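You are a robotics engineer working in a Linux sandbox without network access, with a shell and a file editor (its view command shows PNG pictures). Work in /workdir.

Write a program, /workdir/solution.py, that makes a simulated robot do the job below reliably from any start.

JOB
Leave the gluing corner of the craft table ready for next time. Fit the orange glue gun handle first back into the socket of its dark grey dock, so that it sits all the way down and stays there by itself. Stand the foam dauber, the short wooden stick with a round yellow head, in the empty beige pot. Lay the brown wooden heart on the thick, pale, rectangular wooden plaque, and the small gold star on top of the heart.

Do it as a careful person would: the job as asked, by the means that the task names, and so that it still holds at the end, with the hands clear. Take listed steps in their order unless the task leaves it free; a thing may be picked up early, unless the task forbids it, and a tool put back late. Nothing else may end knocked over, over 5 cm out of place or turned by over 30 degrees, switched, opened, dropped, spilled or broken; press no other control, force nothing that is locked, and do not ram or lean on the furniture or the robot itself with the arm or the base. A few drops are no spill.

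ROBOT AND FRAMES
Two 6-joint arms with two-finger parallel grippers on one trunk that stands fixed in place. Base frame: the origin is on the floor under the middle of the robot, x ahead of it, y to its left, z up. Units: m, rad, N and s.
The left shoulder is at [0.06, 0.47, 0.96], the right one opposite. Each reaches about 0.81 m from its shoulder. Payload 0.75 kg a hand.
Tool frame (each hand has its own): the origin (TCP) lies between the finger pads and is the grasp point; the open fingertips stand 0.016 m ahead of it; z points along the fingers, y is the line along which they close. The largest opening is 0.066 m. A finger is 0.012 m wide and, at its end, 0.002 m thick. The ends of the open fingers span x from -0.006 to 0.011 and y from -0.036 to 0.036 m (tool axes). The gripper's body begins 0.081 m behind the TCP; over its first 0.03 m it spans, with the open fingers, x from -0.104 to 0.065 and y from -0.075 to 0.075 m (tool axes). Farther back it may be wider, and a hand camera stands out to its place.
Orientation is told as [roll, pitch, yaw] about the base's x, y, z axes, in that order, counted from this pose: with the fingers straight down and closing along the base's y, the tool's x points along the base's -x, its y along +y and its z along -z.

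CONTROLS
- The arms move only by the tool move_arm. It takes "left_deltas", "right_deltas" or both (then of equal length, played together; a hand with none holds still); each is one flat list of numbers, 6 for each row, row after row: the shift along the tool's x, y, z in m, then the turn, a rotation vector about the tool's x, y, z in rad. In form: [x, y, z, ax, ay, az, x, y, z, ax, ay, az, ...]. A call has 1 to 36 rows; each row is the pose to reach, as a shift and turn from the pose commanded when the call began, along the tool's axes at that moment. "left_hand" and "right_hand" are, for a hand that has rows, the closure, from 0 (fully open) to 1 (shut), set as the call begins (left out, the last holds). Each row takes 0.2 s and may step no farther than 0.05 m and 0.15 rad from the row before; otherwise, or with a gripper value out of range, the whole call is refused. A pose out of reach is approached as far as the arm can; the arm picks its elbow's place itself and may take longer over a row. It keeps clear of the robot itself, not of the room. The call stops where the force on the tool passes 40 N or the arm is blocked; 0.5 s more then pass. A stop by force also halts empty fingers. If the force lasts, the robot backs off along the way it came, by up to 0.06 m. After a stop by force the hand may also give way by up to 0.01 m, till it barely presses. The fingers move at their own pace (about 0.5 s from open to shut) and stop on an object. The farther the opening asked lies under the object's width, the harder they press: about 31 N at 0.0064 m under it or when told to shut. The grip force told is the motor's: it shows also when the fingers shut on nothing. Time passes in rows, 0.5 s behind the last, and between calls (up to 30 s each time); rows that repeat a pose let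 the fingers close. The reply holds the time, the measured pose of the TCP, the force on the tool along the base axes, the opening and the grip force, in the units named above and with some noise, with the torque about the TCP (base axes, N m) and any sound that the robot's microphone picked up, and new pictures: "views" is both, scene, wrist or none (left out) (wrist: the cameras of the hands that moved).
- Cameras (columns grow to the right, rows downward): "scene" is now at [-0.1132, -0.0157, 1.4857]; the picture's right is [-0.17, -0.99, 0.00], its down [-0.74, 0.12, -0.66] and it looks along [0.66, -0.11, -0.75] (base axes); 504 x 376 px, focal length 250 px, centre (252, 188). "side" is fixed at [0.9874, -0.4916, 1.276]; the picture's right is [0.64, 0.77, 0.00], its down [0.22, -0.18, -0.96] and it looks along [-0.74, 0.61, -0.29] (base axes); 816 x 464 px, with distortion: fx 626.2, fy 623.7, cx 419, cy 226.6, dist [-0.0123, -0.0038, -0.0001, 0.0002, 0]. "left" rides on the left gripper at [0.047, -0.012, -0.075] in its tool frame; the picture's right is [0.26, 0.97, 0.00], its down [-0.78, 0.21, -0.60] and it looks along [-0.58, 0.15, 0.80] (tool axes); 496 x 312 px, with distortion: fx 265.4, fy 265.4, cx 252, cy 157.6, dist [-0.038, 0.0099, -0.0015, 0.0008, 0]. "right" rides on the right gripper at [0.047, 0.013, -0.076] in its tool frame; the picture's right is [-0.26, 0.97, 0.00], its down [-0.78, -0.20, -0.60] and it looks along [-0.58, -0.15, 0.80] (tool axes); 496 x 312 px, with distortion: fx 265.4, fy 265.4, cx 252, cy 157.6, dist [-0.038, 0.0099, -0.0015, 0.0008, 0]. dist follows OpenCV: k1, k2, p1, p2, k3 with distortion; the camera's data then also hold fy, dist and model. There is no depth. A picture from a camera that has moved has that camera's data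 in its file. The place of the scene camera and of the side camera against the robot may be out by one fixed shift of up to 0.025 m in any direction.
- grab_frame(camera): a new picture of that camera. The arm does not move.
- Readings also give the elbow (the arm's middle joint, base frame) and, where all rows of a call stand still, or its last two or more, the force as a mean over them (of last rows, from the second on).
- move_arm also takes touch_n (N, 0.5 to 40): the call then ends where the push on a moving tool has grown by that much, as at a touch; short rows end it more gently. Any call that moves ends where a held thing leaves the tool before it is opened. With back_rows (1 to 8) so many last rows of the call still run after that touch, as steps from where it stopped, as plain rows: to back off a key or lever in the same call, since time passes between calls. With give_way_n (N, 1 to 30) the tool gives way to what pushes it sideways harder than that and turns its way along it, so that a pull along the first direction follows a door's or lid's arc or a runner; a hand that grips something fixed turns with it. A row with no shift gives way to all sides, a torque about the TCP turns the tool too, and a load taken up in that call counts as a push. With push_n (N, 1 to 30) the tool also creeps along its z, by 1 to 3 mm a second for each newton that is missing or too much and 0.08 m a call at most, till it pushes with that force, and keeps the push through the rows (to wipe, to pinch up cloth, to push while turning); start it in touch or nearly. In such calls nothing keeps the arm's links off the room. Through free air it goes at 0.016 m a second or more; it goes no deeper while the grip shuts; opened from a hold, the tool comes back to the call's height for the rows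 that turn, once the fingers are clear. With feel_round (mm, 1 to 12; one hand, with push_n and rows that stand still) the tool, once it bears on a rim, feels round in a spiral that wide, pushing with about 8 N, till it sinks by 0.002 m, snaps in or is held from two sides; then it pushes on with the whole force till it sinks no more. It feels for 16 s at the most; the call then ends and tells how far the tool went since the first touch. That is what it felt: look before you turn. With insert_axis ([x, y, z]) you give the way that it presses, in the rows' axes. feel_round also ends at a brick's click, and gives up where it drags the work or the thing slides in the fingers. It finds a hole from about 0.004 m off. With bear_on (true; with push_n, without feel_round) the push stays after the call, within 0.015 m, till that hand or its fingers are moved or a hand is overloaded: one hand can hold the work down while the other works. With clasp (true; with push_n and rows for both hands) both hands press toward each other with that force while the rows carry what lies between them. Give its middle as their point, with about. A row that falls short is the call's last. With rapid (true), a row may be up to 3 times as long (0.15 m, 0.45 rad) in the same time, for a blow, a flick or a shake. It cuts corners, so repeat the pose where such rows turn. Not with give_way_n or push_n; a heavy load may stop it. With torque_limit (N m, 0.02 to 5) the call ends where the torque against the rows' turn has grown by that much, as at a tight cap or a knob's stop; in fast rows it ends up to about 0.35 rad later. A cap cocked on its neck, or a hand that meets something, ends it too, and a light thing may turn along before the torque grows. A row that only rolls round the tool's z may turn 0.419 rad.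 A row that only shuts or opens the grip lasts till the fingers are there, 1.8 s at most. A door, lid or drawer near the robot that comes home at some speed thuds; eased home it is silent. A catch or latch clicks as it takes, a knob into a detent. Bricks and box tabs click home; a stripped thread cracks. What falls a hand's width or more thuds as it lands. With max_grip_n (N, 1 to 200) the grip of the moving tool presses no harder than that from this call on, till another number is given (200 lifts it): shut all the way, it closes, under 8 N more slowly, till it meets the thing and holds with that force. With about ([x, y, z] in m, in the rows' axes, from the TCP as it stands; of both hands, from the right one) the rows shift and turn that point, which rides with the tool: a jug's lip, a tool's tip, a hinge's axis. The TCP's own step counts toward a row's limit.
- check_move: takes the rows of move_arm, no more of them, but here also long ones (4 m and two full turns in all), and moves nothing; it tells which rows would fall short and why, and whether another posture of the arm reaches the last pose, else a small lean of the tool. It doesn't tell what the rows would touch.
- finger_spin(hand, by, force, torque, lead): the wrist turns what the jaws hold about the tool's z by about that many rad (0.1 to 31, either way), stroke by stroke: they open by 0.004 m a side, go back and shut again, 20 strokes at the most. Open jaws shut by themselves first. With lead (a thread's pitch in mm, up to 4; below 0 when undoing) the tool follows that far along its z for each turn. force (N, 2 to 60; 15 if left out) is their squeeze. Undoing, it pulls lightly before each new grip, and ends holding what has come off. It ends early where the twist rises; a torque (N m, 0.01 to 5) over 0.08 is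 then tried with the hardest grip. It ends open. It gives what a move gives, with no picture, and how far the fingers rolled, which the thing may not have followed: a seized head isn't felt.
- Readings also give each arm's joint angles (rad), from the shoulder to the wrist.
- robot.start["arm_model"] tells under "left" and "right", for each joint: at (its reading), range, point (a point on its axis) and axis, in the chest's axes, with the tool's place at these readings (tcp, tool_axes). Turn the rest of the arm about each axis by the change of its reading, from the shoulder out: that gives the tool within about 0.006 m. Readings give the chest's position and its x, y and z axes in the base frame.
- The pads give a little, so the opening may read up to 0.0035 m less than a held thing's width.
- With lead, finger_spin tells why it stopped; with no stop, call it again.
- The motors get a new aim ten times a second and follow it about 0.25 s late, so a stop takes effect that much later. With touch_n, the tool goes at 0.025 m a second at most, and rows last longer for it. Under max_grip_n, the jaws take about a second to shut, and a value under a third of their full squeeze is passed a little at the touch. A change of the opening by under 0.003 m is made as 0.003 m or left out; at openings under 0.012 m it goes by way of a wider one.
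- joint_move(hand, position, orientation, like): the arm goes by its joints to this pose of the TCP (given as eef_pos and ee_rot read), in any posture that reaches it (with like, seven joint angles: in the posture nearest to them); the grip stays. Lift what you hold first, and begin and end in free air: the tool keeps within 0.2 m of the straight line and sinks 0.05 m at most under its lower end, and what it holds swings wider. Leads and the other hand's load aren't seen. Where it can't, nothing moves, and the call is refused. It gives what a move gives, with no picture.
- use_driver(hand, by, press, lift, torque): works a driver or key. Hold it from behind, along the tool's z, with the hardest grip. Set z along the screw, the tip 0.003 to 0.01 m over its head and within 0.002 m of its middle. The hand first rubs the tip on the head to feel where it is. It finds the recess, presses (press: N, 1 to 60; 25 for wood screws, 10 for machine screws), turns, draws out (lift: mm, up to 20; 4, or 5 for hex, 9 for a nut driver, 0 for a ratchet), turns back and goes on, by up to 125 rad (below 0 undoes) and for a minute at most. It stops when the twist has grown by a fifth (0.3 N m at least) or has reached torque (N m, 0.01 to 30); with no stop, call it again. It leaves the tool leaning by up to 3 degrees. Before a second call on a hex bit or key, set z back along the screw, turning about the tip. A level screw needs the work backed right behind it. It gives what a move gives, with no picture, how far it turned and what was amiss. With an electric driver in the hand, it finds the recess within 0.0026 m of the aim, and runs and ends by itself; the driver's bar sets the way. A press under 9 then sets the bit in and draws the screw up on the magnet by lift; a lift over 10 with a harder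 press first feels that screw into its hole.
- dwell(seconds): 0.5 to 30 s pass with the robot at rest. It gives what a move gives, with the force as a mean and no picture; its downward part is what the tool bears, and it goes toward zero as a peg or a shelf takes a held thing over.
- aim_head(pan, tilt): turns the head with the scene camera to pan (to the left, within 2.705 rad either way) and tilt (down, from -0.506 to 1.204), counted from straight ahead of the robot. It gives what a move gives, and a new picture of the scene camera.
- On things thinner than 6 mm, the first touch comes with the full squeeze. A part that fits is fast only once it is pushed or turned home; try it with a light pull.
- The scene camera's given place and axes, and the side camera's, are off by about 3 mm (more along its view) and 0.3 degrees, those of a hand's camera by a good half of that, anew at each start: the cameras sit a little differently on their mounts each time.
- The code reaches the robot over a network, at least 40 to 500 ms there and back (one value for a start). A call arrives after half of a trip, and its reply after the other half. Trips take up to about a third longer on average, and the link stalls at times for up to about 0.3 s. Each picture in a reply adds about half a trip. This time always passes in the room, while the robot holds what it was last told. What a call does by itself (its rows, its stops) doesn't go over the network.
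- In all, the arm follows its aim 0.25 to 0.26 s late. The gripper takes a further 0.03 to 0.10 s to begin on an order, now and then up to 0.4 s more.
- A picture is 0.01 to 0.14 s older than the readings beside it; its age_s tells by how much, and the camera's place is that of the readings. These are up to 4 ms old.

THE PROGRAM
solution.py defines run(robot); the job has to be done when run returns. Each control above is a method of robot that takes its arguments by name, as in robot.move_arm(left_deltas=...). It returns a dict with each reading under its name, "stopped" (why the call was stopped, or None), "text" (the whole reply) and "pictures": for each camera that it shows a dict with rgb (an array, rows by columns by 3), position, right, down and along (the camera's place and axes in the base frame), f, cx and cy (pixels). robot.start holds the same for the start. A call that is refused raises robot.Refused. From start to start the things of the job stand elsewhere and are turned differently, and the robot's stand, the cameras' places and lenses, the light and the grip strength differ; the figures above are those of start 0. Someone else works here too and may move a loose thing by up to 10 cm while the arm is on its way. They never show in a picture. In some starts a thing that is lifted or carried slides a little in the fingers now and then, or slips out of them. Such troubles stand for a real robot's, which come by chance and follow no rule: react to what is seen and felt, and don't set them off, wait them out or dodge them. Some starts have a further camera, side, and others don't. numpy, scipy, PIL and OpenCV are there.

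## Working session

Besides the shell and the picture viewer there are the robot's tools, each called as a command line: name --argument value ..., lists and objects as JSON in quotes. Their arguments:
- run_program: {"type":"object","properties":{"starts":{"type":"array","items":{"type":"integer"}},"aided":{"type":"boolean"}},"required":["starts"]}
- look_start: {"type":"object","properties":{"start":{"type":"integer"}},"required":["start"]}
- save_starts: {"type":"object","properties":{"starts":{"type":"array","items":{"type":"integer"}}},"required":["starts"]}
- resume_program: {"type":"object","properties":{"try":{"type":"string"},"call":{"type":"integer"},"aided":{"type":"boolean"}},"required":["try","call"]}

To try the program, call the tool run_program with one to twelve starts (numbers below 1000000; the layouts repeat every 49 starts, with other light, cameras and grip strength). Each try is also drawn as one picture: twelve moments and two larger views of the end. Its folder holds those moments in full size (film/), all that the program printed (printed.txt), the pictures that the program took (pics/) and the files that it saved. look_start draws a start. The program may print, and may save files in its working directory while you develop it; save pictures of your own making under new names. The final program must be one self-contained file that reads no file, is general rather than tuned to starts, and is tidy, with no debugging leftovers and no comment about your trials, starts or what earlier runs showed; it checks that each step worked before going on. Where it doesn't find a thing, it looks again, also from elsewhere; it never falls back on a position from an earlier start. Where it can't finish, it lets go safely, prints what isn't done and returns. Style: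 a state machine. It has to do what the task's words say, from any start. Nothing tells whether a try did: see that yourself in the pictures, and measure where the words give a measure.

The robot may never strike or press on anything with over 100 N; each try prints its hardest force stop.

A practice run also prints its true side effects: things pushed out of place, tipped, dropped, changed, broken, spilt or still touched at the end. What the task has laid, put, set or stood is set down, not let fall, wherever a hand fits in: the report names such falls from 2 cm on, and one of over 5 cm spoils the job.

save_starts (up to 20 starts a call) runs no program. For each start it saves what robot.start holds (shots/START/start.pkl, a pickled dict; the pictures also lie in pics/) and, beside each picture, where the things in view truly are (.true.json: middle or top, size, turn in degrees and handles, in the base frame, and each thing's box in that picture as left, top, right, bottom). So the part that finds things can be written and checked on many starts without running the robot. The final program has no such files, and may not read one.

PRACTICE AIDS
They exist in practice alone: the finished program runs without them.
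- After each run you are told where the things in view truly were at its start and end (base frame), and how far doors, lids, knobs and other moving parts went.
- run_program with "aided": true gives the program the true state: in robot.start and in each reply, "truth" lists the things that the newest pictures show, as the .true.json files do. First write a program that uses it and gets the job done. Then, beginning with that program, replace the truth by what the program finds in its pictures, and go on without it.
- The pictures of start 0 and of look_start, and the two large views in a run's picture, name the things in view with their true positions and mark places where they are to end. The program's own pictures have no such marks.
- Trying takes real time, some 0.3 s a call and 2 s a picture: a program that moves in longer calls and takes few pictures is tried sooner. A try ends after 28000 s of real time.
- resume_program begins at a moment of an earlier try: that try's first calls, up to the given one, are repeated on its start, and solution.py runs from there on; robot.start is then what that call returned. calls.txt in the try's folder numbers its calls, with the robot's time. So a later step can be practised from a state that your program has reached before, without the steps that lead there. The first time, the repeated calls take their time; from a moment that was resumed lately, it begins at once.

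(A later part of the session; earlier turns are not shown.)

```bash
cd /workdir; cat src/p4_world.py
```

```text
# ---------------------------------------------------------------------------------- the filter

BLOCKS = [(side, part) for side in SIDES for part in ('joints', 'flex', 'mount')] + ['scene', *SHAPES]
SLOT = {block: np.arange(6 * k, 6 * k + 6) for k, block in enumerate(BLOCKS)}
STATES = 6 * len(BLOCKS)
IDENTITY = np.eye(4)


def spread(shifts, degrees):
    """The covariance of a pose from its standard deviations."""
    return np.diag(np.r_[np.broadcast_to(shifts, 3), np.broadcast_to(degrees, 3) * DEG] ** 2)


FLEX = spread(0.0008, 0.2)
NEWLY_FOUND = spread((0.015, 0.015, 0.0004), (0.3, 0.3, 12))
SET_DOWN = spread((0.003, 0.003, 0.0015), (1.2, 1.2, 4))
IN_FINGERS = spread((0.002, 0.0008, 0.002), (2.5, 5, 2.5))

# The three edges of a finger that its own camera sees against the room.
FINGER_EDGES = np.array([((0.0058, 0.0001, 0.0159), (0.0008, 0.0001, 0.0159)),
                         ((-0.0039, 0.0007, 0.0098), (-0.0176, 0.0045, -0.0289)),
                         ((0.0092, 0.0052, 0.0096), (0.0162, 0.0198, -0.0246))])

# What a picture tells of a thing: the share of its outline in view, and the shares of that outline
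# and of its coloured spots that the picture bears out.
Evidence = namedtuple('Evidence', 'share edges colour')
# The least share of borne-out edges to go on believing in a thing, and to accept it at a new place.
EDGES_NEEDED = {'dock': (0.42, 0.55), 'gun': (0.42, 0.55), 'heart': (0.45, 0.6), 'pot': (0.45, 0.55),
                'dauber': (0.4, 0.5), 'plaque': (0.35, 0.48), 'star': (0.35, 0.45)}


def read_pose(reply, side):
    T = shift(reply[f'{side}_eef_pos'])
    T[:3, :3] = Rotation.from_euler('xyz', reply[f'{side}_ee_rot']).as_matrix()
    return T @ FINGERS_DOWN


class World:
    """The true poses of hands, cameras and things, as far as readings and pictures tell them.

    An arm's state is an offset for each joint, a small flex of the tool that fades as the arm moves,
    and the error of its camera's mount. A thing's state nudges a base pose, on the table or in a hand.
    """

    def __init__(self, start):
        self.x, self.P = np.zeros(STATES), np.zeros((STATES, STATES))
        self.base, self.holder, self.known = {}, {}, set()
        self.q, self.opening, self.overview = {}, {}, None
        self.reset('scene', spread(0.013, 0.4))
        for side in SIDES:
            self.reset((side, 'joints'), np.diag(np.radians([1.2, 0.8, 0.8, 3.2, 1.0, 3.0]) ** 2))
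            self.reset((side, 'flex'), FLEX)
            self.reset((side, 'mount'), spread(0.0018, 0.25))
        self.read(start)
        self.mount = {side: inv(read_pose(start, side)) @ View(side, start['pictures'][side]).given for side in SIDES}

    def fork(self):
        twin = copy.copy(self)
        for field in ('x', 'P', 'base', 'holder', 'known'):
            setattr(twin, field, getattr(self, field).copy())
        return twin

    def reset(self, block, covariance):
        slot = SLOT[block]
        self.x[slot] = self.P[slot] = self.P[:, slot] = 0
        self.loosen(block, covariance)

    def loosen(self, block, covariance):
        self.P[np.ix_(SLOT[block], SLOT[block])] += covariance

    def read(self, reply):
        """Takes in the arms' readings."""
        for side in SIDES:
            q = joint_angles(side, read_pose(reply, side))
            travel = norm(q - self.q.get(side, q))
            kept, flex = math.exp(-travel / 0.5), SLOT[side, 'flex']
            self.x[flex] *= kept
            self.P[flex] *= kept
            self.P[:, flex] *= kept
            self.loosen((side, 'flex'), (1 - kept ** 2) * FLEX)
            self.loosen((side, 'joints'), travel * (0.05 * DEG) ** 2 * np.eye(6))
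            self.q[side], self.opening[side] = q, reply[f'{side}_grip_width']

    # Poses, at the present state or at another one.

    def joints(self, side):
        return self.q[side] + self.x[SLOT[side, 'joints']]

    def tool(self, side, x=None):
        x = self.x if x is None else x
        return tool_pose(side, self.q[side] + x[SLOT[side, 'joints']]) @ nudge(IDENTITY, x[SLOT[side, 'flex']])

    def readings_for(self, side, tool):
        """The joint readings at which the tool truly has this pose."""
        unflexed = tool @ inv(nudge(IDENTITY, self.x[SLOT[side, 'flex']]))
        return joint_angles(side, unflexed) - self.x[SLOT[side, 'joints']]

    def camera(self, view, x):
        if view.camera == 'scene':
            return nudge(view.given, x[SLOT['scene']])
        side = view.camera
        return self.tool(side, x) @ nudge(inv(tool_pose(side, self.q[side])) @ view.given, x[SLOT[side, 'mount']])

    def in_hand(self, name):
        return nudge(self.base[name], self.x[SLOT[name]])

    def thing(self, name, x=None):
        x = self.x if x is None else x
        T = nudge(self.base[name], x[SLOT[name]])
        return self.tool(self.holder[name], x) @ T if name in self.holder else T

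    def things(self, without=()):
        """The poses of the things that aren't held, also of those that have gone missing from there."""
        return {name: self.thing(name) for name in self.base if name not in without and name not in self.holder}

    def arm(self, side, with_load=False):
        load = [(SHAPES[name].solids, self.thing(name)) for name in self.holder if self.holder[name] == side]
        return arm_parts(side, self.joints(side), self.opening[side]) + (load if with_load else [])

    def jacobian(self, pose_at, blocks):
        J, here = np.zeros((6, STATES)), pose_at(self.x)
        for k in np.concatenate([SLOT[block] for block in blocks if block in SLOT]):
            x = self.x.copy()
            x[k] += 1e-4
            J[:, k] = difference(pose_at(x), here) / 1e-4
        return J

    def thing_jacobian(self, name):
        side = self.holder.get(name)
        return self.jacobian(lambda x: self.thing(name, x), [name, (side, 'joints'), (side, 'flex')])

    def camera_jacobian(self, view):
        blocks = [view.camera] + [(view.camera, part) for part in ('joints', 'flex', 'mount')]
        return self.jacobian(lambda x: self.camera(view, x), blocks)

    # What happens to things.

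    def put(self, name, pose, covariance):
        self.holder.pop(name, None)
        self.base[name] = pose
        self.known.add(name)
        self.reset(name, covariance)

    def hold(self, name, side, in_hand):
        self.put(name, in_hand, np.zeros((6, 6)))
        self.holder[name] = side
        self.may_slide(name, 1.0)

    def may_slide(self, name, scale):
        """Allows for a held thing having shifted or turned about the fingertips."""
        lever = np.eye(6)
        lever[:3, 3:] = np.cross(np.eye(3), self.in_hand(name)[:3, 3] - PAD).T
        self.loosen(name, scale ** 2 * lever @ IN_FINGERS @ lever.T)

    # Pictures.

    def prepare(self, view):
        """Sets a view's pose, masks the robot in it and samples the table's colour."""
        view.pose = self.camera(view, self.x)
        view.blocked[:] = 0
        for side in SIDES:
            doubt = math.sqrt(self.P[(SLOT[side, 'joints'][3],) * 2]) * 0.3 + 0.006
            parts = self.arm(side)
            if side == view.camera:
                parts = [(FINGER_BODY, T) for T in finger_poses(self.tool(side), self.opening[side])]
                doubt = 0.0012 + 2 * math.sqrt(self.P[(SLOT[side, 'mount'][0],) * 2])
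            for body, T in parts:
                for frame in body.frames:
                    view.block(apply(T, frame), min(doubt / view.pixel_size(T[:3, 3]), 30))
        table = grid(*WORK_AREA, 0.012) + TABLE * Z
        places = [T[:2, 3] for T in self.things().values()] or [np.mean(WORK_AREA, 0)]
        view.sample_table(table[cKDTree(places).query(table[:, :2])[0] < (0.1 if len(places) > 2 else 0.2)])

    def unhidden(self, view, points):
        shown = view.shows(points)
        for name in self.known:
            T = inv(self.thing(name))
            if shown.any():
                shown[shown] = ~SHAPES[name].solids.hides(apply(T, view.eye), apply(T, points[shown]))
        return shown

    def outline(self, view, name):
        """A thing's visible edge samples, in its own frame, and their share of all that could show from there."""
        T, shape = self.thing(name), SHAPES[name]
        eye = apply(inv(T), view.eye)
        points, directions = shape.contour(eye)
        shown, covered = self.unhidden(view, apply(T, points)), shape.solids.hides(eye, points)
        if CONTAINER.get(name) in self.known:
            into = inv(self.thing(CONTAINER[name])) @ T
            if norm(into[:2, 3]) < 0.03:
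                covered |= SHAPES[CONTAINER[name]].solids.hides(apply(into, eye), apply(into, points))
        return points[shown], directions[shown], shown.sum() / max((~covered).sum(), 1)

    def evidence(self, view, name):
        T, shape = self.thing(name), SHAPES[name]
        points, directions, share = self.outline(view, name)
        if len(points) < 8:
            return Evidence(0.0, 0.0, 0.0)
        points = apply(T, points)
        offsets, strengths = view.find_edges(view.project(points), view.across(points, directions @ T[:3, :3].T)[0], 2)
        tolerance = max(0.9, 0.0008 / view.pixel_size(points.mean(0)))
        edges = np.mean(view.sureness(strengths) * np.exp(-(offsets / tolerance) ** 4))
        spots = apply(T, shape.spot)
        shown = self.unhidden(view, spots + unit(view.eye - spots) * shape.spot_depth[:, None])
        columns, rows = np.round(view.project(spots[shown])).astype(int).T
        colour = view.colour_maps()[shape.spot_colour[shown], rows, columns].mean() if shown.sum() > 1 else 0.6
        return Evidence(share, edges, colour)

    def bears_out(self, view, name):
        evidence = self.evidence(view, name)
        return evidence.edges > EDGES_NEEDED[name][0] and evidence.colour > 0.35

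    def correct(self, prior, J, errors, weights, scale):
        """One robust step from the present state toward the measured errors; returns the information used."""
        step = np.zeros(STATES)
        for _ in range(4):
            weighted = J.T * (weights / (1 + ((errors - J @ step) / scale) ** 2) ** 2)
            information = weighted @ J
            step = np.linalg.solve(np.eye(STATES) + self.P @ information, self.P @ weighted @ errors + prior - self.x)
        self.x = self.x + step
        return information

    def settle_on(self, information):
        self.P = np.linalg.solve(np.eye(STATES) + self.P @ information, self.P)
        self.P = (self.P + self.P.T) / 2

    @staticmethod
    def edge_rows(view, points, directions, pose, pose_jacobian, camera_jacobian):
        """Pixels and normals of edge samples given in a moving frame, and how the state shifts them."""
        points = apply(pose, points)
        normals, rates = view.across(points, directions @ pose[:3, :3].T)
        J = (np.c_[rates, np.cross(points - pose[:3, 3], rates)] @ pose_jacobian
             - np.c_[rates, np.cross(points - view.eye, rates)] @ camera_jacobian)
        return view.project(points), normals, J

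    def fit(self, view, names, reaches, prior=None):
        """Updates the state from the edges of these things, seeking them within ever smaller reaches."""
        prior = self.x.copy() if prior is None else prior
        camera, moves = self.camera_jacobian(view), {name: self.thing_jacobian(name) for name in names}
        information = np.zeros((STATES, STATES))
        for count, reach in enumerate(reaches):
            view.pose = self.camera(view, self.x)
            if count % 3 == 0:
                outlines = {name: self.outline(view, name)[:2] for name in names}
            rows = [self.edge_rows(view, *outlines[name], self.thing(name), moves[name], camera) for name in names]
            if sum(len(row[0]) for row in rows) < 8:
                break
            pixels, normals, J = (np.concatenate(column) for column in zip(*rows))
            offsets, strengths = view.find_edges(pixels, normals, reach)
            information = self.correct(prior, J, offsets, 0.6 * view.sureness(strengths), 0.4 + 0.3 * reach)
        self.settle_on(information)
        view.pose = self.camera(view, self.x)

    def fit_fingers(self, view):
        """Finds where a hand's camera sits from the edges of the open fingers."""
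        side, prior = view.camera, self.x.copy()
        points = np.concatenate([np.linspace(a, b, count) for (a, b), count in zip(FINGER_EDGES, (4, 12, 12))])
        directions = np.repeat(unit(FINGER_EDGES[:, 1] - FINGER_EDGES[:, 0]), (4, 12, 12), 0)
        camera = self.camera_jacobian(view)
        moves = self.jacobian(lambda x: self.tool(side, x), [(side, 'joints'), (side, 'flex')])
        for reach in (14, 10, 7, 5, 3, 3):
            view.pose = self.camera(view, self.x)
            rows = [self.edge_rows(view, apply(T, points), directions @ T[:3, :3].T, self.tool(side), moves, camera)
                    for T in finger_poses(IDENTITY, self.opening[side])]
            pixels, normals, J = (np.concatenate(column) for column in zip(*rows))
            offsets = view.find_edges(pixels, normals, reach)[0]
            beside = [view.at(view.image, pixels + (offsets + d)[:, None] * normals).max(1) for d in (-4, 4)]
            clear = ((np.minimum(*beside) < 0.5) & (np.maximum(*beside) > 0.62)
                     & ((pixels > 8) & (pixels < view.size - 8)).all(1))
            information = self.correct(prior, J, offsets, 0.6 * clear, reach / 3)
        self.settle_on(information)

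    def align(self, view, names):
        """Where the camera's pose is much in doubt, brings the outlines of the things roughly onto the picture."""
        camera, prior = self.camera_jacobian(view), self.x.copy()
        outlines = {name: self.outline(view, name) for name in names}
        names = [name for name in names if len(outlines[name][0])]
        if not names:
            return
        points = np.vstack([apply(self.thing(name), outlines[name][0]) for name in names])
        directions = np.vstack([outlines[name][1] @ self.thing(name)[:3, :3].T for name in names])
        moves = {name: self.thing_jacobian(name) for name in names}

        def rows():
            found = [self.edge_rows(view, outlines[name][0], np.tile(axis @ self.thing(name)[:3, :3], (len(outlines[name][0]), 1)),
                                    self.thing(name), moves[name], camera)
                     for axis in view.pose[:3, :2].T for name in names]
            return (np.concatenate(column) for column in zip(*found))

        J = list(rows())[2]
        doubt = np.sqrt(np.median(((J @ self.P) * J).sum(1)))
        if doubt < 2.5:
            return
        span, start, best = int(min(3.5 * doubt + 4, 75)), view.pose, (-1.0, None)
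        maps = np.pad(view.edge_maps(3), ((0, 0), (2 * span, 2 * span), (2 * span, 2 * span)), constant_values=0.15)
        for roll in np.linspace(-1, 1, 9) * min(0.8 * doubt, 8) * DEG:
            view.pose = start @ turn(roll * Z)
            pixels = np.clip(np.round(view.project(points)), -span, view.size + span - 1).astype(int)
            total = sum(maps[layer, row + span:row + 3 * span + 1, column + span:column + 3 * span + 1]
                        for layer, (column, row) in zip(view.edge_layers(points, directions), pixels))
            if total.max() > best[0]:
                best = (total.max(), view.project(points) + np.unravel_index(total.argmax(), total.shape)[::-1] - span)
        for _ in range(3):
            view.pose = self.camera(view, self.x)
            pixels, normals, J = rows()
            self.correct(prior, J, ((np.vstack([best[1]] * 2) - pixels) * normals).sum(1), 4.0 / len(J), 1e3)
        view.pose = self.camera(view, self.x)

    def track(self, view):
        """Refines the state from the known things in a view; returns those that it bears out."""
        names = sorted(name for name in self.known if self.outline(view, name)[2] > 0.15)
        start = self.fork()
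        start.align(view, sorted(self.known - set(self.holder)))
        for _ in range(3):
            trial = start.fork()
            trial.fit(view, names, (6, 5, 4, 3, 2.5, 2, 2), self.x)
            seen = [name for name in names if trial.bears_out(view, name)]
            if seen == names or not seen:
                break
            names = seen
        if seen:
            self.x, self.P = trial.x, trial.P
        view.pose = self.camera(view, self.x)
        return set(seen)

    def adopt(self, view, name, poses):
        """Fits a thing at each of the poses and keeps the best, if the picture bears it out well."""
        best = (EDGES_NEEDED[name][1], None)
        for pose in poses:
            trial = self.fork()
            if name in self.holder:
                trial.hold(name, self.holder[name], inv(self.tool(self.holder[name])) @ pose)
            else:
                trial.put(name, pose, NEWLY_FOUND)
            reach = np.clip(0.004 / view.pixel_size(pose[:3, 3]), 2, 8)
            trial.fit(view, [name], np.linspace(reach, 2, 6))
            evidence = trial.evidence(view, name)
            if evidence.share > (0.2 if name in self.holder else 0.55) and evidence.colour > 0.5 and not trial.overlaps(name):
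                best = max(best, (evidence.edges * (0.7 + 0.3 * evidence.colour), trial), key=lambda option: option[0])
            view.pose = self.camera(view, self.x)
        if best[1]:
            vars(self).update(vars(best[1]))
            view.pose = self.camera(view, self.x)
        return best[1] is not None

    def overlaps(self, name):
        """Whether a thing would stand inside another that is not made to take it."""
        points = apply(self.thing(name), SHAPES[name].solids.points)
        return any(SHAPES[other].solids.gap(apply(inv(self.thing(other)), points)) < -0.004
                   for other in self.known - set(self.holder) - {name, CONTAINER.get(name)} if CONTAINER.get(other) != name)

    def search(self, view, name, near=None, fallen=False):
        """Seeks a thing on the table, all over the work area or near a point, and on the things that can bear it."""
        places = grid(*WORK_AREA, 0.003 if name == 'star' else 0.004)
        if near is not None:
            places = places[norm(places[:, :2] - near[:2], axis=1) < 0.15]
        places = places[view.shows(places + (TABLE + SHAPES[name].solids.points[:, 2].mean()) * Z)]
        surfaces = [(TABLE, places)]
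        for other, height, radius in BEARERS.get(name, ()):
            if other in self.known:
                T = self.thing(other)
                surfaces.append((T[2, 3] + height, places[norm(places[:, :2] - T[:2, 3], axis=1) < radius]))
        poses = []
        for height, places in surfaces:
            for rest in SHAPES[name].rests[:None if fallen else 1] if len(places) else []:
                poses += view.candidates(name, list(resting_poses(name, height, [rest])), places, 5)
        return self.adopt(view, name, poses)

    def search_in_hand(self, view, name):
        """Seeks a held thing that has slid along the fingers or turned between them."""
        tool, in_hand = self.tool(self.holder[name]), self.in_hand(name)
        poses = [tool @ shift(PAD) @ turn(pitch * DEG * Y) @ turn(yaw * DEG * Z) @ shift(-PAD) @ in_hand
                 for pitch in range(-36, 37, 4) for yaw in (-14, -7, 0, 7, 14)]
        slides = grid((-0.014, -0.014), (0.014, 0.014), 0.002) @ tool[:3, [0, 2, 1]].T
        return self.adopt(view, name, view.candidates(name, poses, slides, 5))

    def see(self, view, wanted, fallen=()):
        """Takes in a picture and seeks the wanted things if they aren't where they were; returns the things seen."""
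        side = view.camera
        if side in SIDES and self.opening[side] > 0.05 and side not in self.holder.values():
            if self.P[(SLOT[side, 'mount'][0],) * 2] > 0.0003 ** 2:
                self.fit_fingers(view)
        for name in self.known - set(self.holder):
            self.loosen(name, spread((0.0002, 0.0002, 0), (0, 0, 0.1)))
        self.prepare(view)
        seen = self.track(view)
        for name in (name for name in SHAPES if name in wanted and name not in seen):
            if name in self.holder:
                found = self.search_in_hand(view, name)
            elif name in self.known:
                share = self.outline(view, name)[2]
                found = share > 0.5 and self.search(view, name, self.thing(name)[:3, 3], name in fallen)
            else:
                found = self.search(view, name, fallen=name in fallen)
            seen |= {name} if found else set()
        if side == 'scene' and not self.holder:
            self.overview = view
        return seen

    def bare_spots(self, name):
        """Where a thing may be stood for a while: where it is, and where the overview shows bare table."""
        view, spots = self.overview, [np.r_[self.thing(name)[:2, 3], TABLE]]
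        around = np.vstack([0.02 * circle(Z, 6), 0.042 * circle(Z, 12)])
        places = grid(*WORK_AREA, 0.025) + TABLE * Z
        bare = view.mean_of(view.colour_maps(), list(COLOURS).index('pale'), around, places)
        return spots + list(places[bare > 0.9])
```

```bash
cd /workdir; cat src/p3_pictures.py src/p6_motion.py
```

```text
# ---------------------------------------------------------------------------------- pictures

ORIENTATIONS = 8


class View:
    """One picture as from a pinhole camera. World.prepare sets its pose and what the robot hides."""

    def __init__(self, camera, picture):
        self.camera = camera
        self.focal = np.array([picture['f'], picture.get('fy', picture['f'])], float)
        self.centre = np.array([picture['cx'], picture['cy']], float) - 0.5
        rgb = np.ascontiguousarray(picture['rgb'][..., :3])
        if 'dist' in picture:
            matrix = np.array([[self.focal[0], 0, self.centre[0]], [0, self.focal[1], self.centre[1]], [0, 0, 1]])
            rgb = cv2.undistort(rgb, matrix, np.array(picture['dist'], float))
        self.size = np.array(rgb.shape[1::-1])
        self.rgb = cv2.GaussianBlur(rgb.astype(np.float32), (0, 0), 0.5)
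        self.image = cv2.GaussianBlur(np.sqrt(rgb.astype(np.float32) / 255), (0, 0), 0.6)
        self.given = shift(picture['position'])
        self.given[:3, :3] = Rotation.from_matrix(np.c_[picture['right'], picture['down'], picture['along']]).as_matrix()
        self.pose = self.given
        self.blocked = np.zeros(rgb.shape[:2], np.uint8)
        self.table_colour, self.grain = np.median(self.rgb, (0, 1)), 0.003
        self._maps = {}

    @property
    def eye(self):
        return self.pose[:3, 3]

    def local(self, points):
        return (points - self.eye) @ self.pose[:3, :3]

    def project(self, points):
        local = self.local(points)
        pixels = local[..., :2] / np.maximum(local[..., 2:], 0.005) * self.focal + self.centre
        return np.where(local[..., 2:] > 0.005, pixels, -999.0)

    def pixel_size(self, point):
        return max(self.local(point)[2], 0.03) / self.focal[0]

    def across(self, points, directions):
        """For edges: their normals in the picture, and how far they move along these per metre of shift."""
        local = self.local(points)
        rates = np.eye(2, 3) - local[:, :2, None] / local[:, None, 2:] * Z
        rates = (rates * self.focal[:, None] / local[:, None, 2:]) @ self.pose[:3, :3].T
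        normals = unit(np.einsum('nij,nj->ni', rates, directions))[:, ::-1] * (1, -1)
        return normals, np.einsum('ni,nij->nj', normals, rates)

    @staticmethod
    def at(image, pixels):
        if pixels.size == 0:
            return np.zeros(pixels.shape[:-1] + image.shape[2:])
        flat = pixels.astype(np.float32).reshape(len(pixels), -1, 2)
        values = cv2.remap(image, flat, None, cv2.INTER_LINEAR, borderMode=cv2.BORDER_REPLICATE)
        return values.reshape(pixels.shape[:-1] + image.shape[2:])

    def shows(self, points):
        """Which points fall into the picture and beside the robot."""
        pixels = self.project(points)
        columns, rows = np.clip(pixels + 0.5, 0, self.size - 1).astype(int).T
        return ((pixels > 3) & (pixels < self.size - 4)).all(1) & (self.blocked[rows, columns] == 0)

    def block(self, points, margin):
        """Marks the part of the picture that a convex body covers, with a margin in pixels."""
        pixels = self.project(points[self.local(points)[:, 2] > 0.008])
        if len(pixels) > 2:
            hull = cv2.convexHull(np.round(pixels).astype(np.int32))
            cv2.fillConvexPoly(self.blocked, hull, 255)
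            cv2.polylines(self.blocked, [hull], True, 255, int(2 * margin + 1))

    def sample_table(self, points):
        """Takes the table's colour and the strength of its grain from points that mostly lie on it."""
        pixels = self.project(points[self.shows(points)])
        if len(pixels) >= 20:
            colours = self.at(self.rgb, pixels)
            self.table_colour = np.median(colours[colours[:, 1] >= np.percentile(colours[:, 1], 30)], 0)
            step = self.at(self.image, pixels + 0.35) - self.at(self.image, pixels - 0.35)
            self.grain = float(np.clip(np.percentile(norm(step, axis=1), 35), 0.002, 0.008))
        self._maps = {}

    def find_edges(self, pixels, normals, reach):
        """The offsets along the normals, and the strengths, of the likeliest edges within reach."""
        steps = np.arange(-reach - 1, reach + 1.01, 0.5)
        lines = pixels[:, None] + steps[:, None] * normals[:, None]
        along = (normals[:, ::-1] * (1, -1))[:, None]
        profile = sum(self.at(self.image, lines + k * along) for k in (-1, 0, 1)) / 3
        slope = norm(profile[:, 2:] - profile[:, :-2], axis=2)
        before, middle, after, steps = slope[:, :-2], slope[:, 1:-1], slope[:, 2:], steps[2:-2]
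        merit = (middle >= before) * (middle >= after) * np.sqrt(middle) * np.exp(-(steps / reach) ** 2)
        best = np.arange(len(pixels)), merit.argmax(1)
        bend = np.minimum(before[best] - 2 * middle[best] + after[best], -1e-6)
        offsets = steps[best[1]] + np.clip(0.25 * (before[best] - after[best]) / bend, -0.5, 0.5)
        return offsets, np.where(merit[best] > 0, middle[best], 0)

    def sureness(self, strengths):
        """From 0 to 1: how far edges of these strengths stand out from the grain."""
        return strengths ** 2 / (strengths ** 2 + (3 * self.grain) ** 2)

    def _framed(self, maps, neutral):
        maps = np.where(self.blocked == 0, np.array(maps, np.float32), np.float32(neutral))
        maps[:, [0, -1], :] = maps[:, :, [0, -1]] = neutral
        return maps

    def edge_maps(self, tolerance):
        """For each orientation: how surely an edge lies within the tolerance (pixels) of each pixel."""
        if tolerance not in self._maps:
            dx, dy = (cv2.Sobel(self.image, cv2.CV_32F, k, 1 - k, scale=1 / 8) for k in (1, 0))
            angles = np.arange(ORIENTATIONS) * math.pi / ORIENTATIONS
            slopes = np.array([norm(dx * math.cos(a) + dy * math.sin(a), axis=2) for a in angles])
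            slopes = np.maximum(slopes - 1.4 * np.roll(slopes, ORIENTATIONS // 2, 0), 0) * (self.blocked == 0)
            disc = cv2.getStructuringElement(cv2.MORPH_ELLIPSE, (2 * (tolerance // 2) + 1,) * 2)
            self._maps[tolerance] = self._framed(
                [cv2.GaussianBlur(cv2.dilate(s / (s + 4 * self.grain), disc), (0, 0), 0.3 + 0.35 * tolerance)
                 for s in slopes.astype(np.float32)], 0.15)
        return self._maps[tolerance]

    def colour_maps(self):
        """For each of COLOURS: how well each pixel fits it."""
        if 'colours' not in self._maps:
            red, green, blue = np.log((self.rgb + 12) / (self.table_colour + 12)).transpose(2, 0, 1)
            measures = ((red, 0.15), (red - green, 0.05), (green - blue, 0.07))
            self._maps['colours'] = self._framed(
                [np.exp(-sum(((value - np.clip(value, *bounds)) / soft) ** 2
                             for (value, soft), bounds in zip(measures, ranges))) for ranges in COLOURS.values()], 0.35)
        return self._maps['colours']

    def mean_of(self, maps, layers, points, offsets):
        """For each offset: the mean that the maps hold at the points shifted by it, each point in its own layer."""
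        local = self.local(points).T.astype(np.float32)[:, None] + (offsets @ self.pose[:3, :3]).T.astype(np.float32)[..., None]
        depth = np.maximum(local[2], np.float32(0.005))
        column, row = (np.clip(local[k] / depth * np.float32(self.focal[k]) + np.float32(self.centre[k] + 0.5),
                               0, self.size[k] - 1).astype(np.int32) for k in (0, 1))
        return maps.ravel()[(layers * self.size[1] + row) * self.size[0] + column].mean(1)

    def edge_layers(self, points, directions):
        normals = self.across(points, directions)[0]
        return np.round(np.arctan2(normals[:, 1], normals[:, 0]) * ORIENTATIONS / math.pi).astype(int) % ORIENTATIONS

    def match(self, name, pose, offsets, tolerance):
        """How well a thing fits the picture when its pose is shifted by each of the offsets."""
        shape = SHAPES[name]
        colour = self.mean_of(self.colour_maps(), shape.spot_colour, apply(pose, shape.spot), offsets)
        scores = np.zeros(len(offsets))
        likely = np.flatnonzero(colour > 0.42)
        tiles = np.floor(offsets[likely] / 0.12) @ (1, 100, 10000)
        for tile in np.unique(tiles):
            group = likely[tiles == tile]
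            middle = offsets[group].mean(0)
            eye = apply(inv(pose), self.eye - middle)
            points, directions = shape.contour(eye)
            keep = np.flatnonzero(~shape.solids.hides(eye, points))
            keep = keep[::len(keep) // 70 + 1]
            points, directions = apply(pose, points[keep]), directions[keep] @ pose[:3, :3].T
            layers = self.edge_layers(points + middle, directions)
            scores[group] = self.mean_of(self.edge_maps(tolerance), layers, points, offsets[group]) * (0.4 + 0.6 * colour[group])
        return scores

    def candidates(self, name, poses, offsets, count):
        """The best-fitting distinct poses among all of the poses, each shifted by all of the offsets."""
        tolerance = int(np.clip(round(0.003 / self.pixel_size(poses[0][:3, 3] + offsets.mean(0))), 1, 7))
        found = []
        for pose in poses:
            scores = self.match(name, pose, offsets, tolerance)
            for _ in range(3):
                k = scores.argmax()
                if scores[k] > 0.15:
                    found.append((scores[k], shift(offsets[k]) @ pose))
                scores[norm(offsets - offsets[k], axis=1) < 0.012] = 0
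        distinct = []
        for _, pose in sorted(found, key=lambda item: -item[0]):
            steps = [difference(pose, other) for other in distinct]
            if len(distinct) < count and all(norm(step[:3]) > 0.008 or norm(step[3:]) > 0.3 for step in steps):
                distinct.append(pose)
        return distinct


def resting_poses(name, height, rests):
    """A thing at the origin of a surface of this height, in all of its turns."""
    shape = SHAPES[name]
    for rest in rests:
        period = 2 * math.pi if rest[2, 2] < 0.9 else 2 * math.pi / shape.symmetry if shape.symmetry else 0.01
        for yaw in np.linspace(0, period, math.ceil(period * max(shape.extent, 0.03) / 0.006), endpoint=False):
            yield shift(height * Z) @ turn(yaw * Z) @ rest


# ---------------------------------------------------------------------------------- moving

# Half of the play that friction leaves between a joint's command and its reading, on the low side.
FRICTION = np.array([0.002, 0.011, 0.004, 0.002, 0.002, 0.002])
FAST, GENTLE, SLOW = 0.036, 0.016, 0.006   # metres a row


class Setback(Exception):
    """A step didn't go as planned."""


class Driver:
    """Moves the arms to true poses, making up for the sag and the friction of their joints."""

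    def __init__(self, robot, world):
        self.robot, self.world = robot, world
        self.aim = {side: world.q[side].copy() for side in SIDES}
        self.sag = {side: np.zeros(6) for side in SIDES}
        self.heading = {side: np.zeros(6) for side in SIDES}

    def call(self, control, **arguments):
        try:
            reply = getattr(self.robot, control)(**arguments)
        except self.robot.Refused as refusal:
            raise Setback(f'{control} was refused: {refusal}') from refusal
        if 'left_eef_pos' in reply:
            self.world.read(reply)
        return reply

    def picture(self, camera):
        return View(camera, self.call('grab_frame', camera=camera)['pictures'][camera])

    def send(self, side, aims, **options):
        """One call that commands these joint angles, a row for each."""
        origin = inv(tool_pose(side, self.aim[side]))
        rows = [difference(origin @ tool_pose(side, q), IDENTITY) for q in aims]
        reply = self.call('move_arm', **{f'{side}_deltas': np.ravel(rows).tolist()}, **options)
        self.aim[side] = aims[-1]
        trouble = reply['stopped'] or ('out of reach' in reply['text'] and 'out of reach')
        if trouble:
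            self.heading[side][:] = 0
            self.aim[side] = self.world.q[side] - self.sag[side]
            raise Setback(f'the {side} arm was stopped: {trouble}')
        for name, holder in self.world.holder.items():
            if holder == side and f'{side}_hand' not in options and self.world.opening[side] < GRASPS[name].widths[0]:
                raise Setback(f'the {name} has slipped out')

    def follow(self, side, path, pace, **options):
        """Moves the joint readings along a finely spaced path, easing in and out."""
        aims, heading = [self.aim[side]], self.heading[side]
        for before, q in zip([self.world.q[side], *path], path):
            heading = np.clip(heading + (q - before) / 0.002, -1, 1)
            aims.append(q - self.sag[side] + heading * FRICTION)
        poses = [tool_pose(side, q) for q in aims]
        steps = np.array([difference(a, b) for a, b in zip(poses[1:], poses)])
        effort = np.maximum(norm(steps[:, :3], axis=1) / pace, norm(steps[:, 3:], axis=1) / min(4 * pace, 0.115))
        marks = np.r_[0, np.cumsum(effort + 1e-9)]
        paces = np.minimum(np.convolve(np.ones(math.ceil(marks[-1])), [0.3, 0.4, 0.3]), 1)
        times = np.cumsum(paces) / paces.sum() * marks[-1]
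        rows = np.array([np.interp(times, marks, column) for column in np.transpose(aims)]).T
        rows = np.vstack([rows, rows[-1]])
        for chunk in np.array_split(rows, math.ceil(len(rows) / 18)):
            self.send(side, chunk, **options)
        self.heading[side] = heading
        self.sag[side] = np.clip(self.world.q[side] - self.aim[side] + heading * FRICTION, -0.07, 0.07)

    def travel(self, side, goal, **options):
        """Goes by a free route to true joint angles."""
        world = self.world
        clutter = Clutter(world, side)
        vias = find_route(clutter, world.joints(side), goal, world.opening[side] if clutter.held else OPEN)
        if vias is None:
            raise Setback(f'there is no free way for the {side} arm')
        path = joint_path(vias, 0.02) + world.q[side] - world.joints(side)
        self.follow(side, path, 0.7 * FAST if clutter.held else FAST, **options)

    def slide(self, side, target, pace, **options):
        """Goes in a straight line to a true tool pose."""
        start = self.world.tool(side)
        step = difference(target, start)
        count = int(max(norm(step[:3]) / 0.005, norm(step[3:]) / 0.03)) + 1
        poses = np.array([nudge(start, step * (k + 1) / count) for k in range(count)])
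        if not np.isfinite(strain(side, poses[-1], 0.14)):
            raise Setback(f'the {side} arm would be overstretched')
        self.follow(side, self.world.readings_for(side, poses), pace, **options)

    def arrive(self, side, target, pace, tolerance, point=PAD, **options):
        """Slides to a pose and corrects until a point of the tool is within the tolerance; returns what it is off."""
        for _ in range(4):
            self.slide(side, target, pace, **options)
            error = apply(self.world.tool(side), point) - apply(target, point)
            if norm(error) < tolerance:
                break
            pace, options = SLOW, {}
        return error

    def set_fingers(self, side, opening, force=200):
        self.send(side, [self.aim[side]] * 5, **{f'{side}_hand': float(1 - opening / OPEN)}, max_grip_n=force)

    def park(self, side):
        if norm(self.world.q[side] - PARKED) > 0.2:
            self.travel(side, PARKED, **{f'{side}_hand': 0.0})
```

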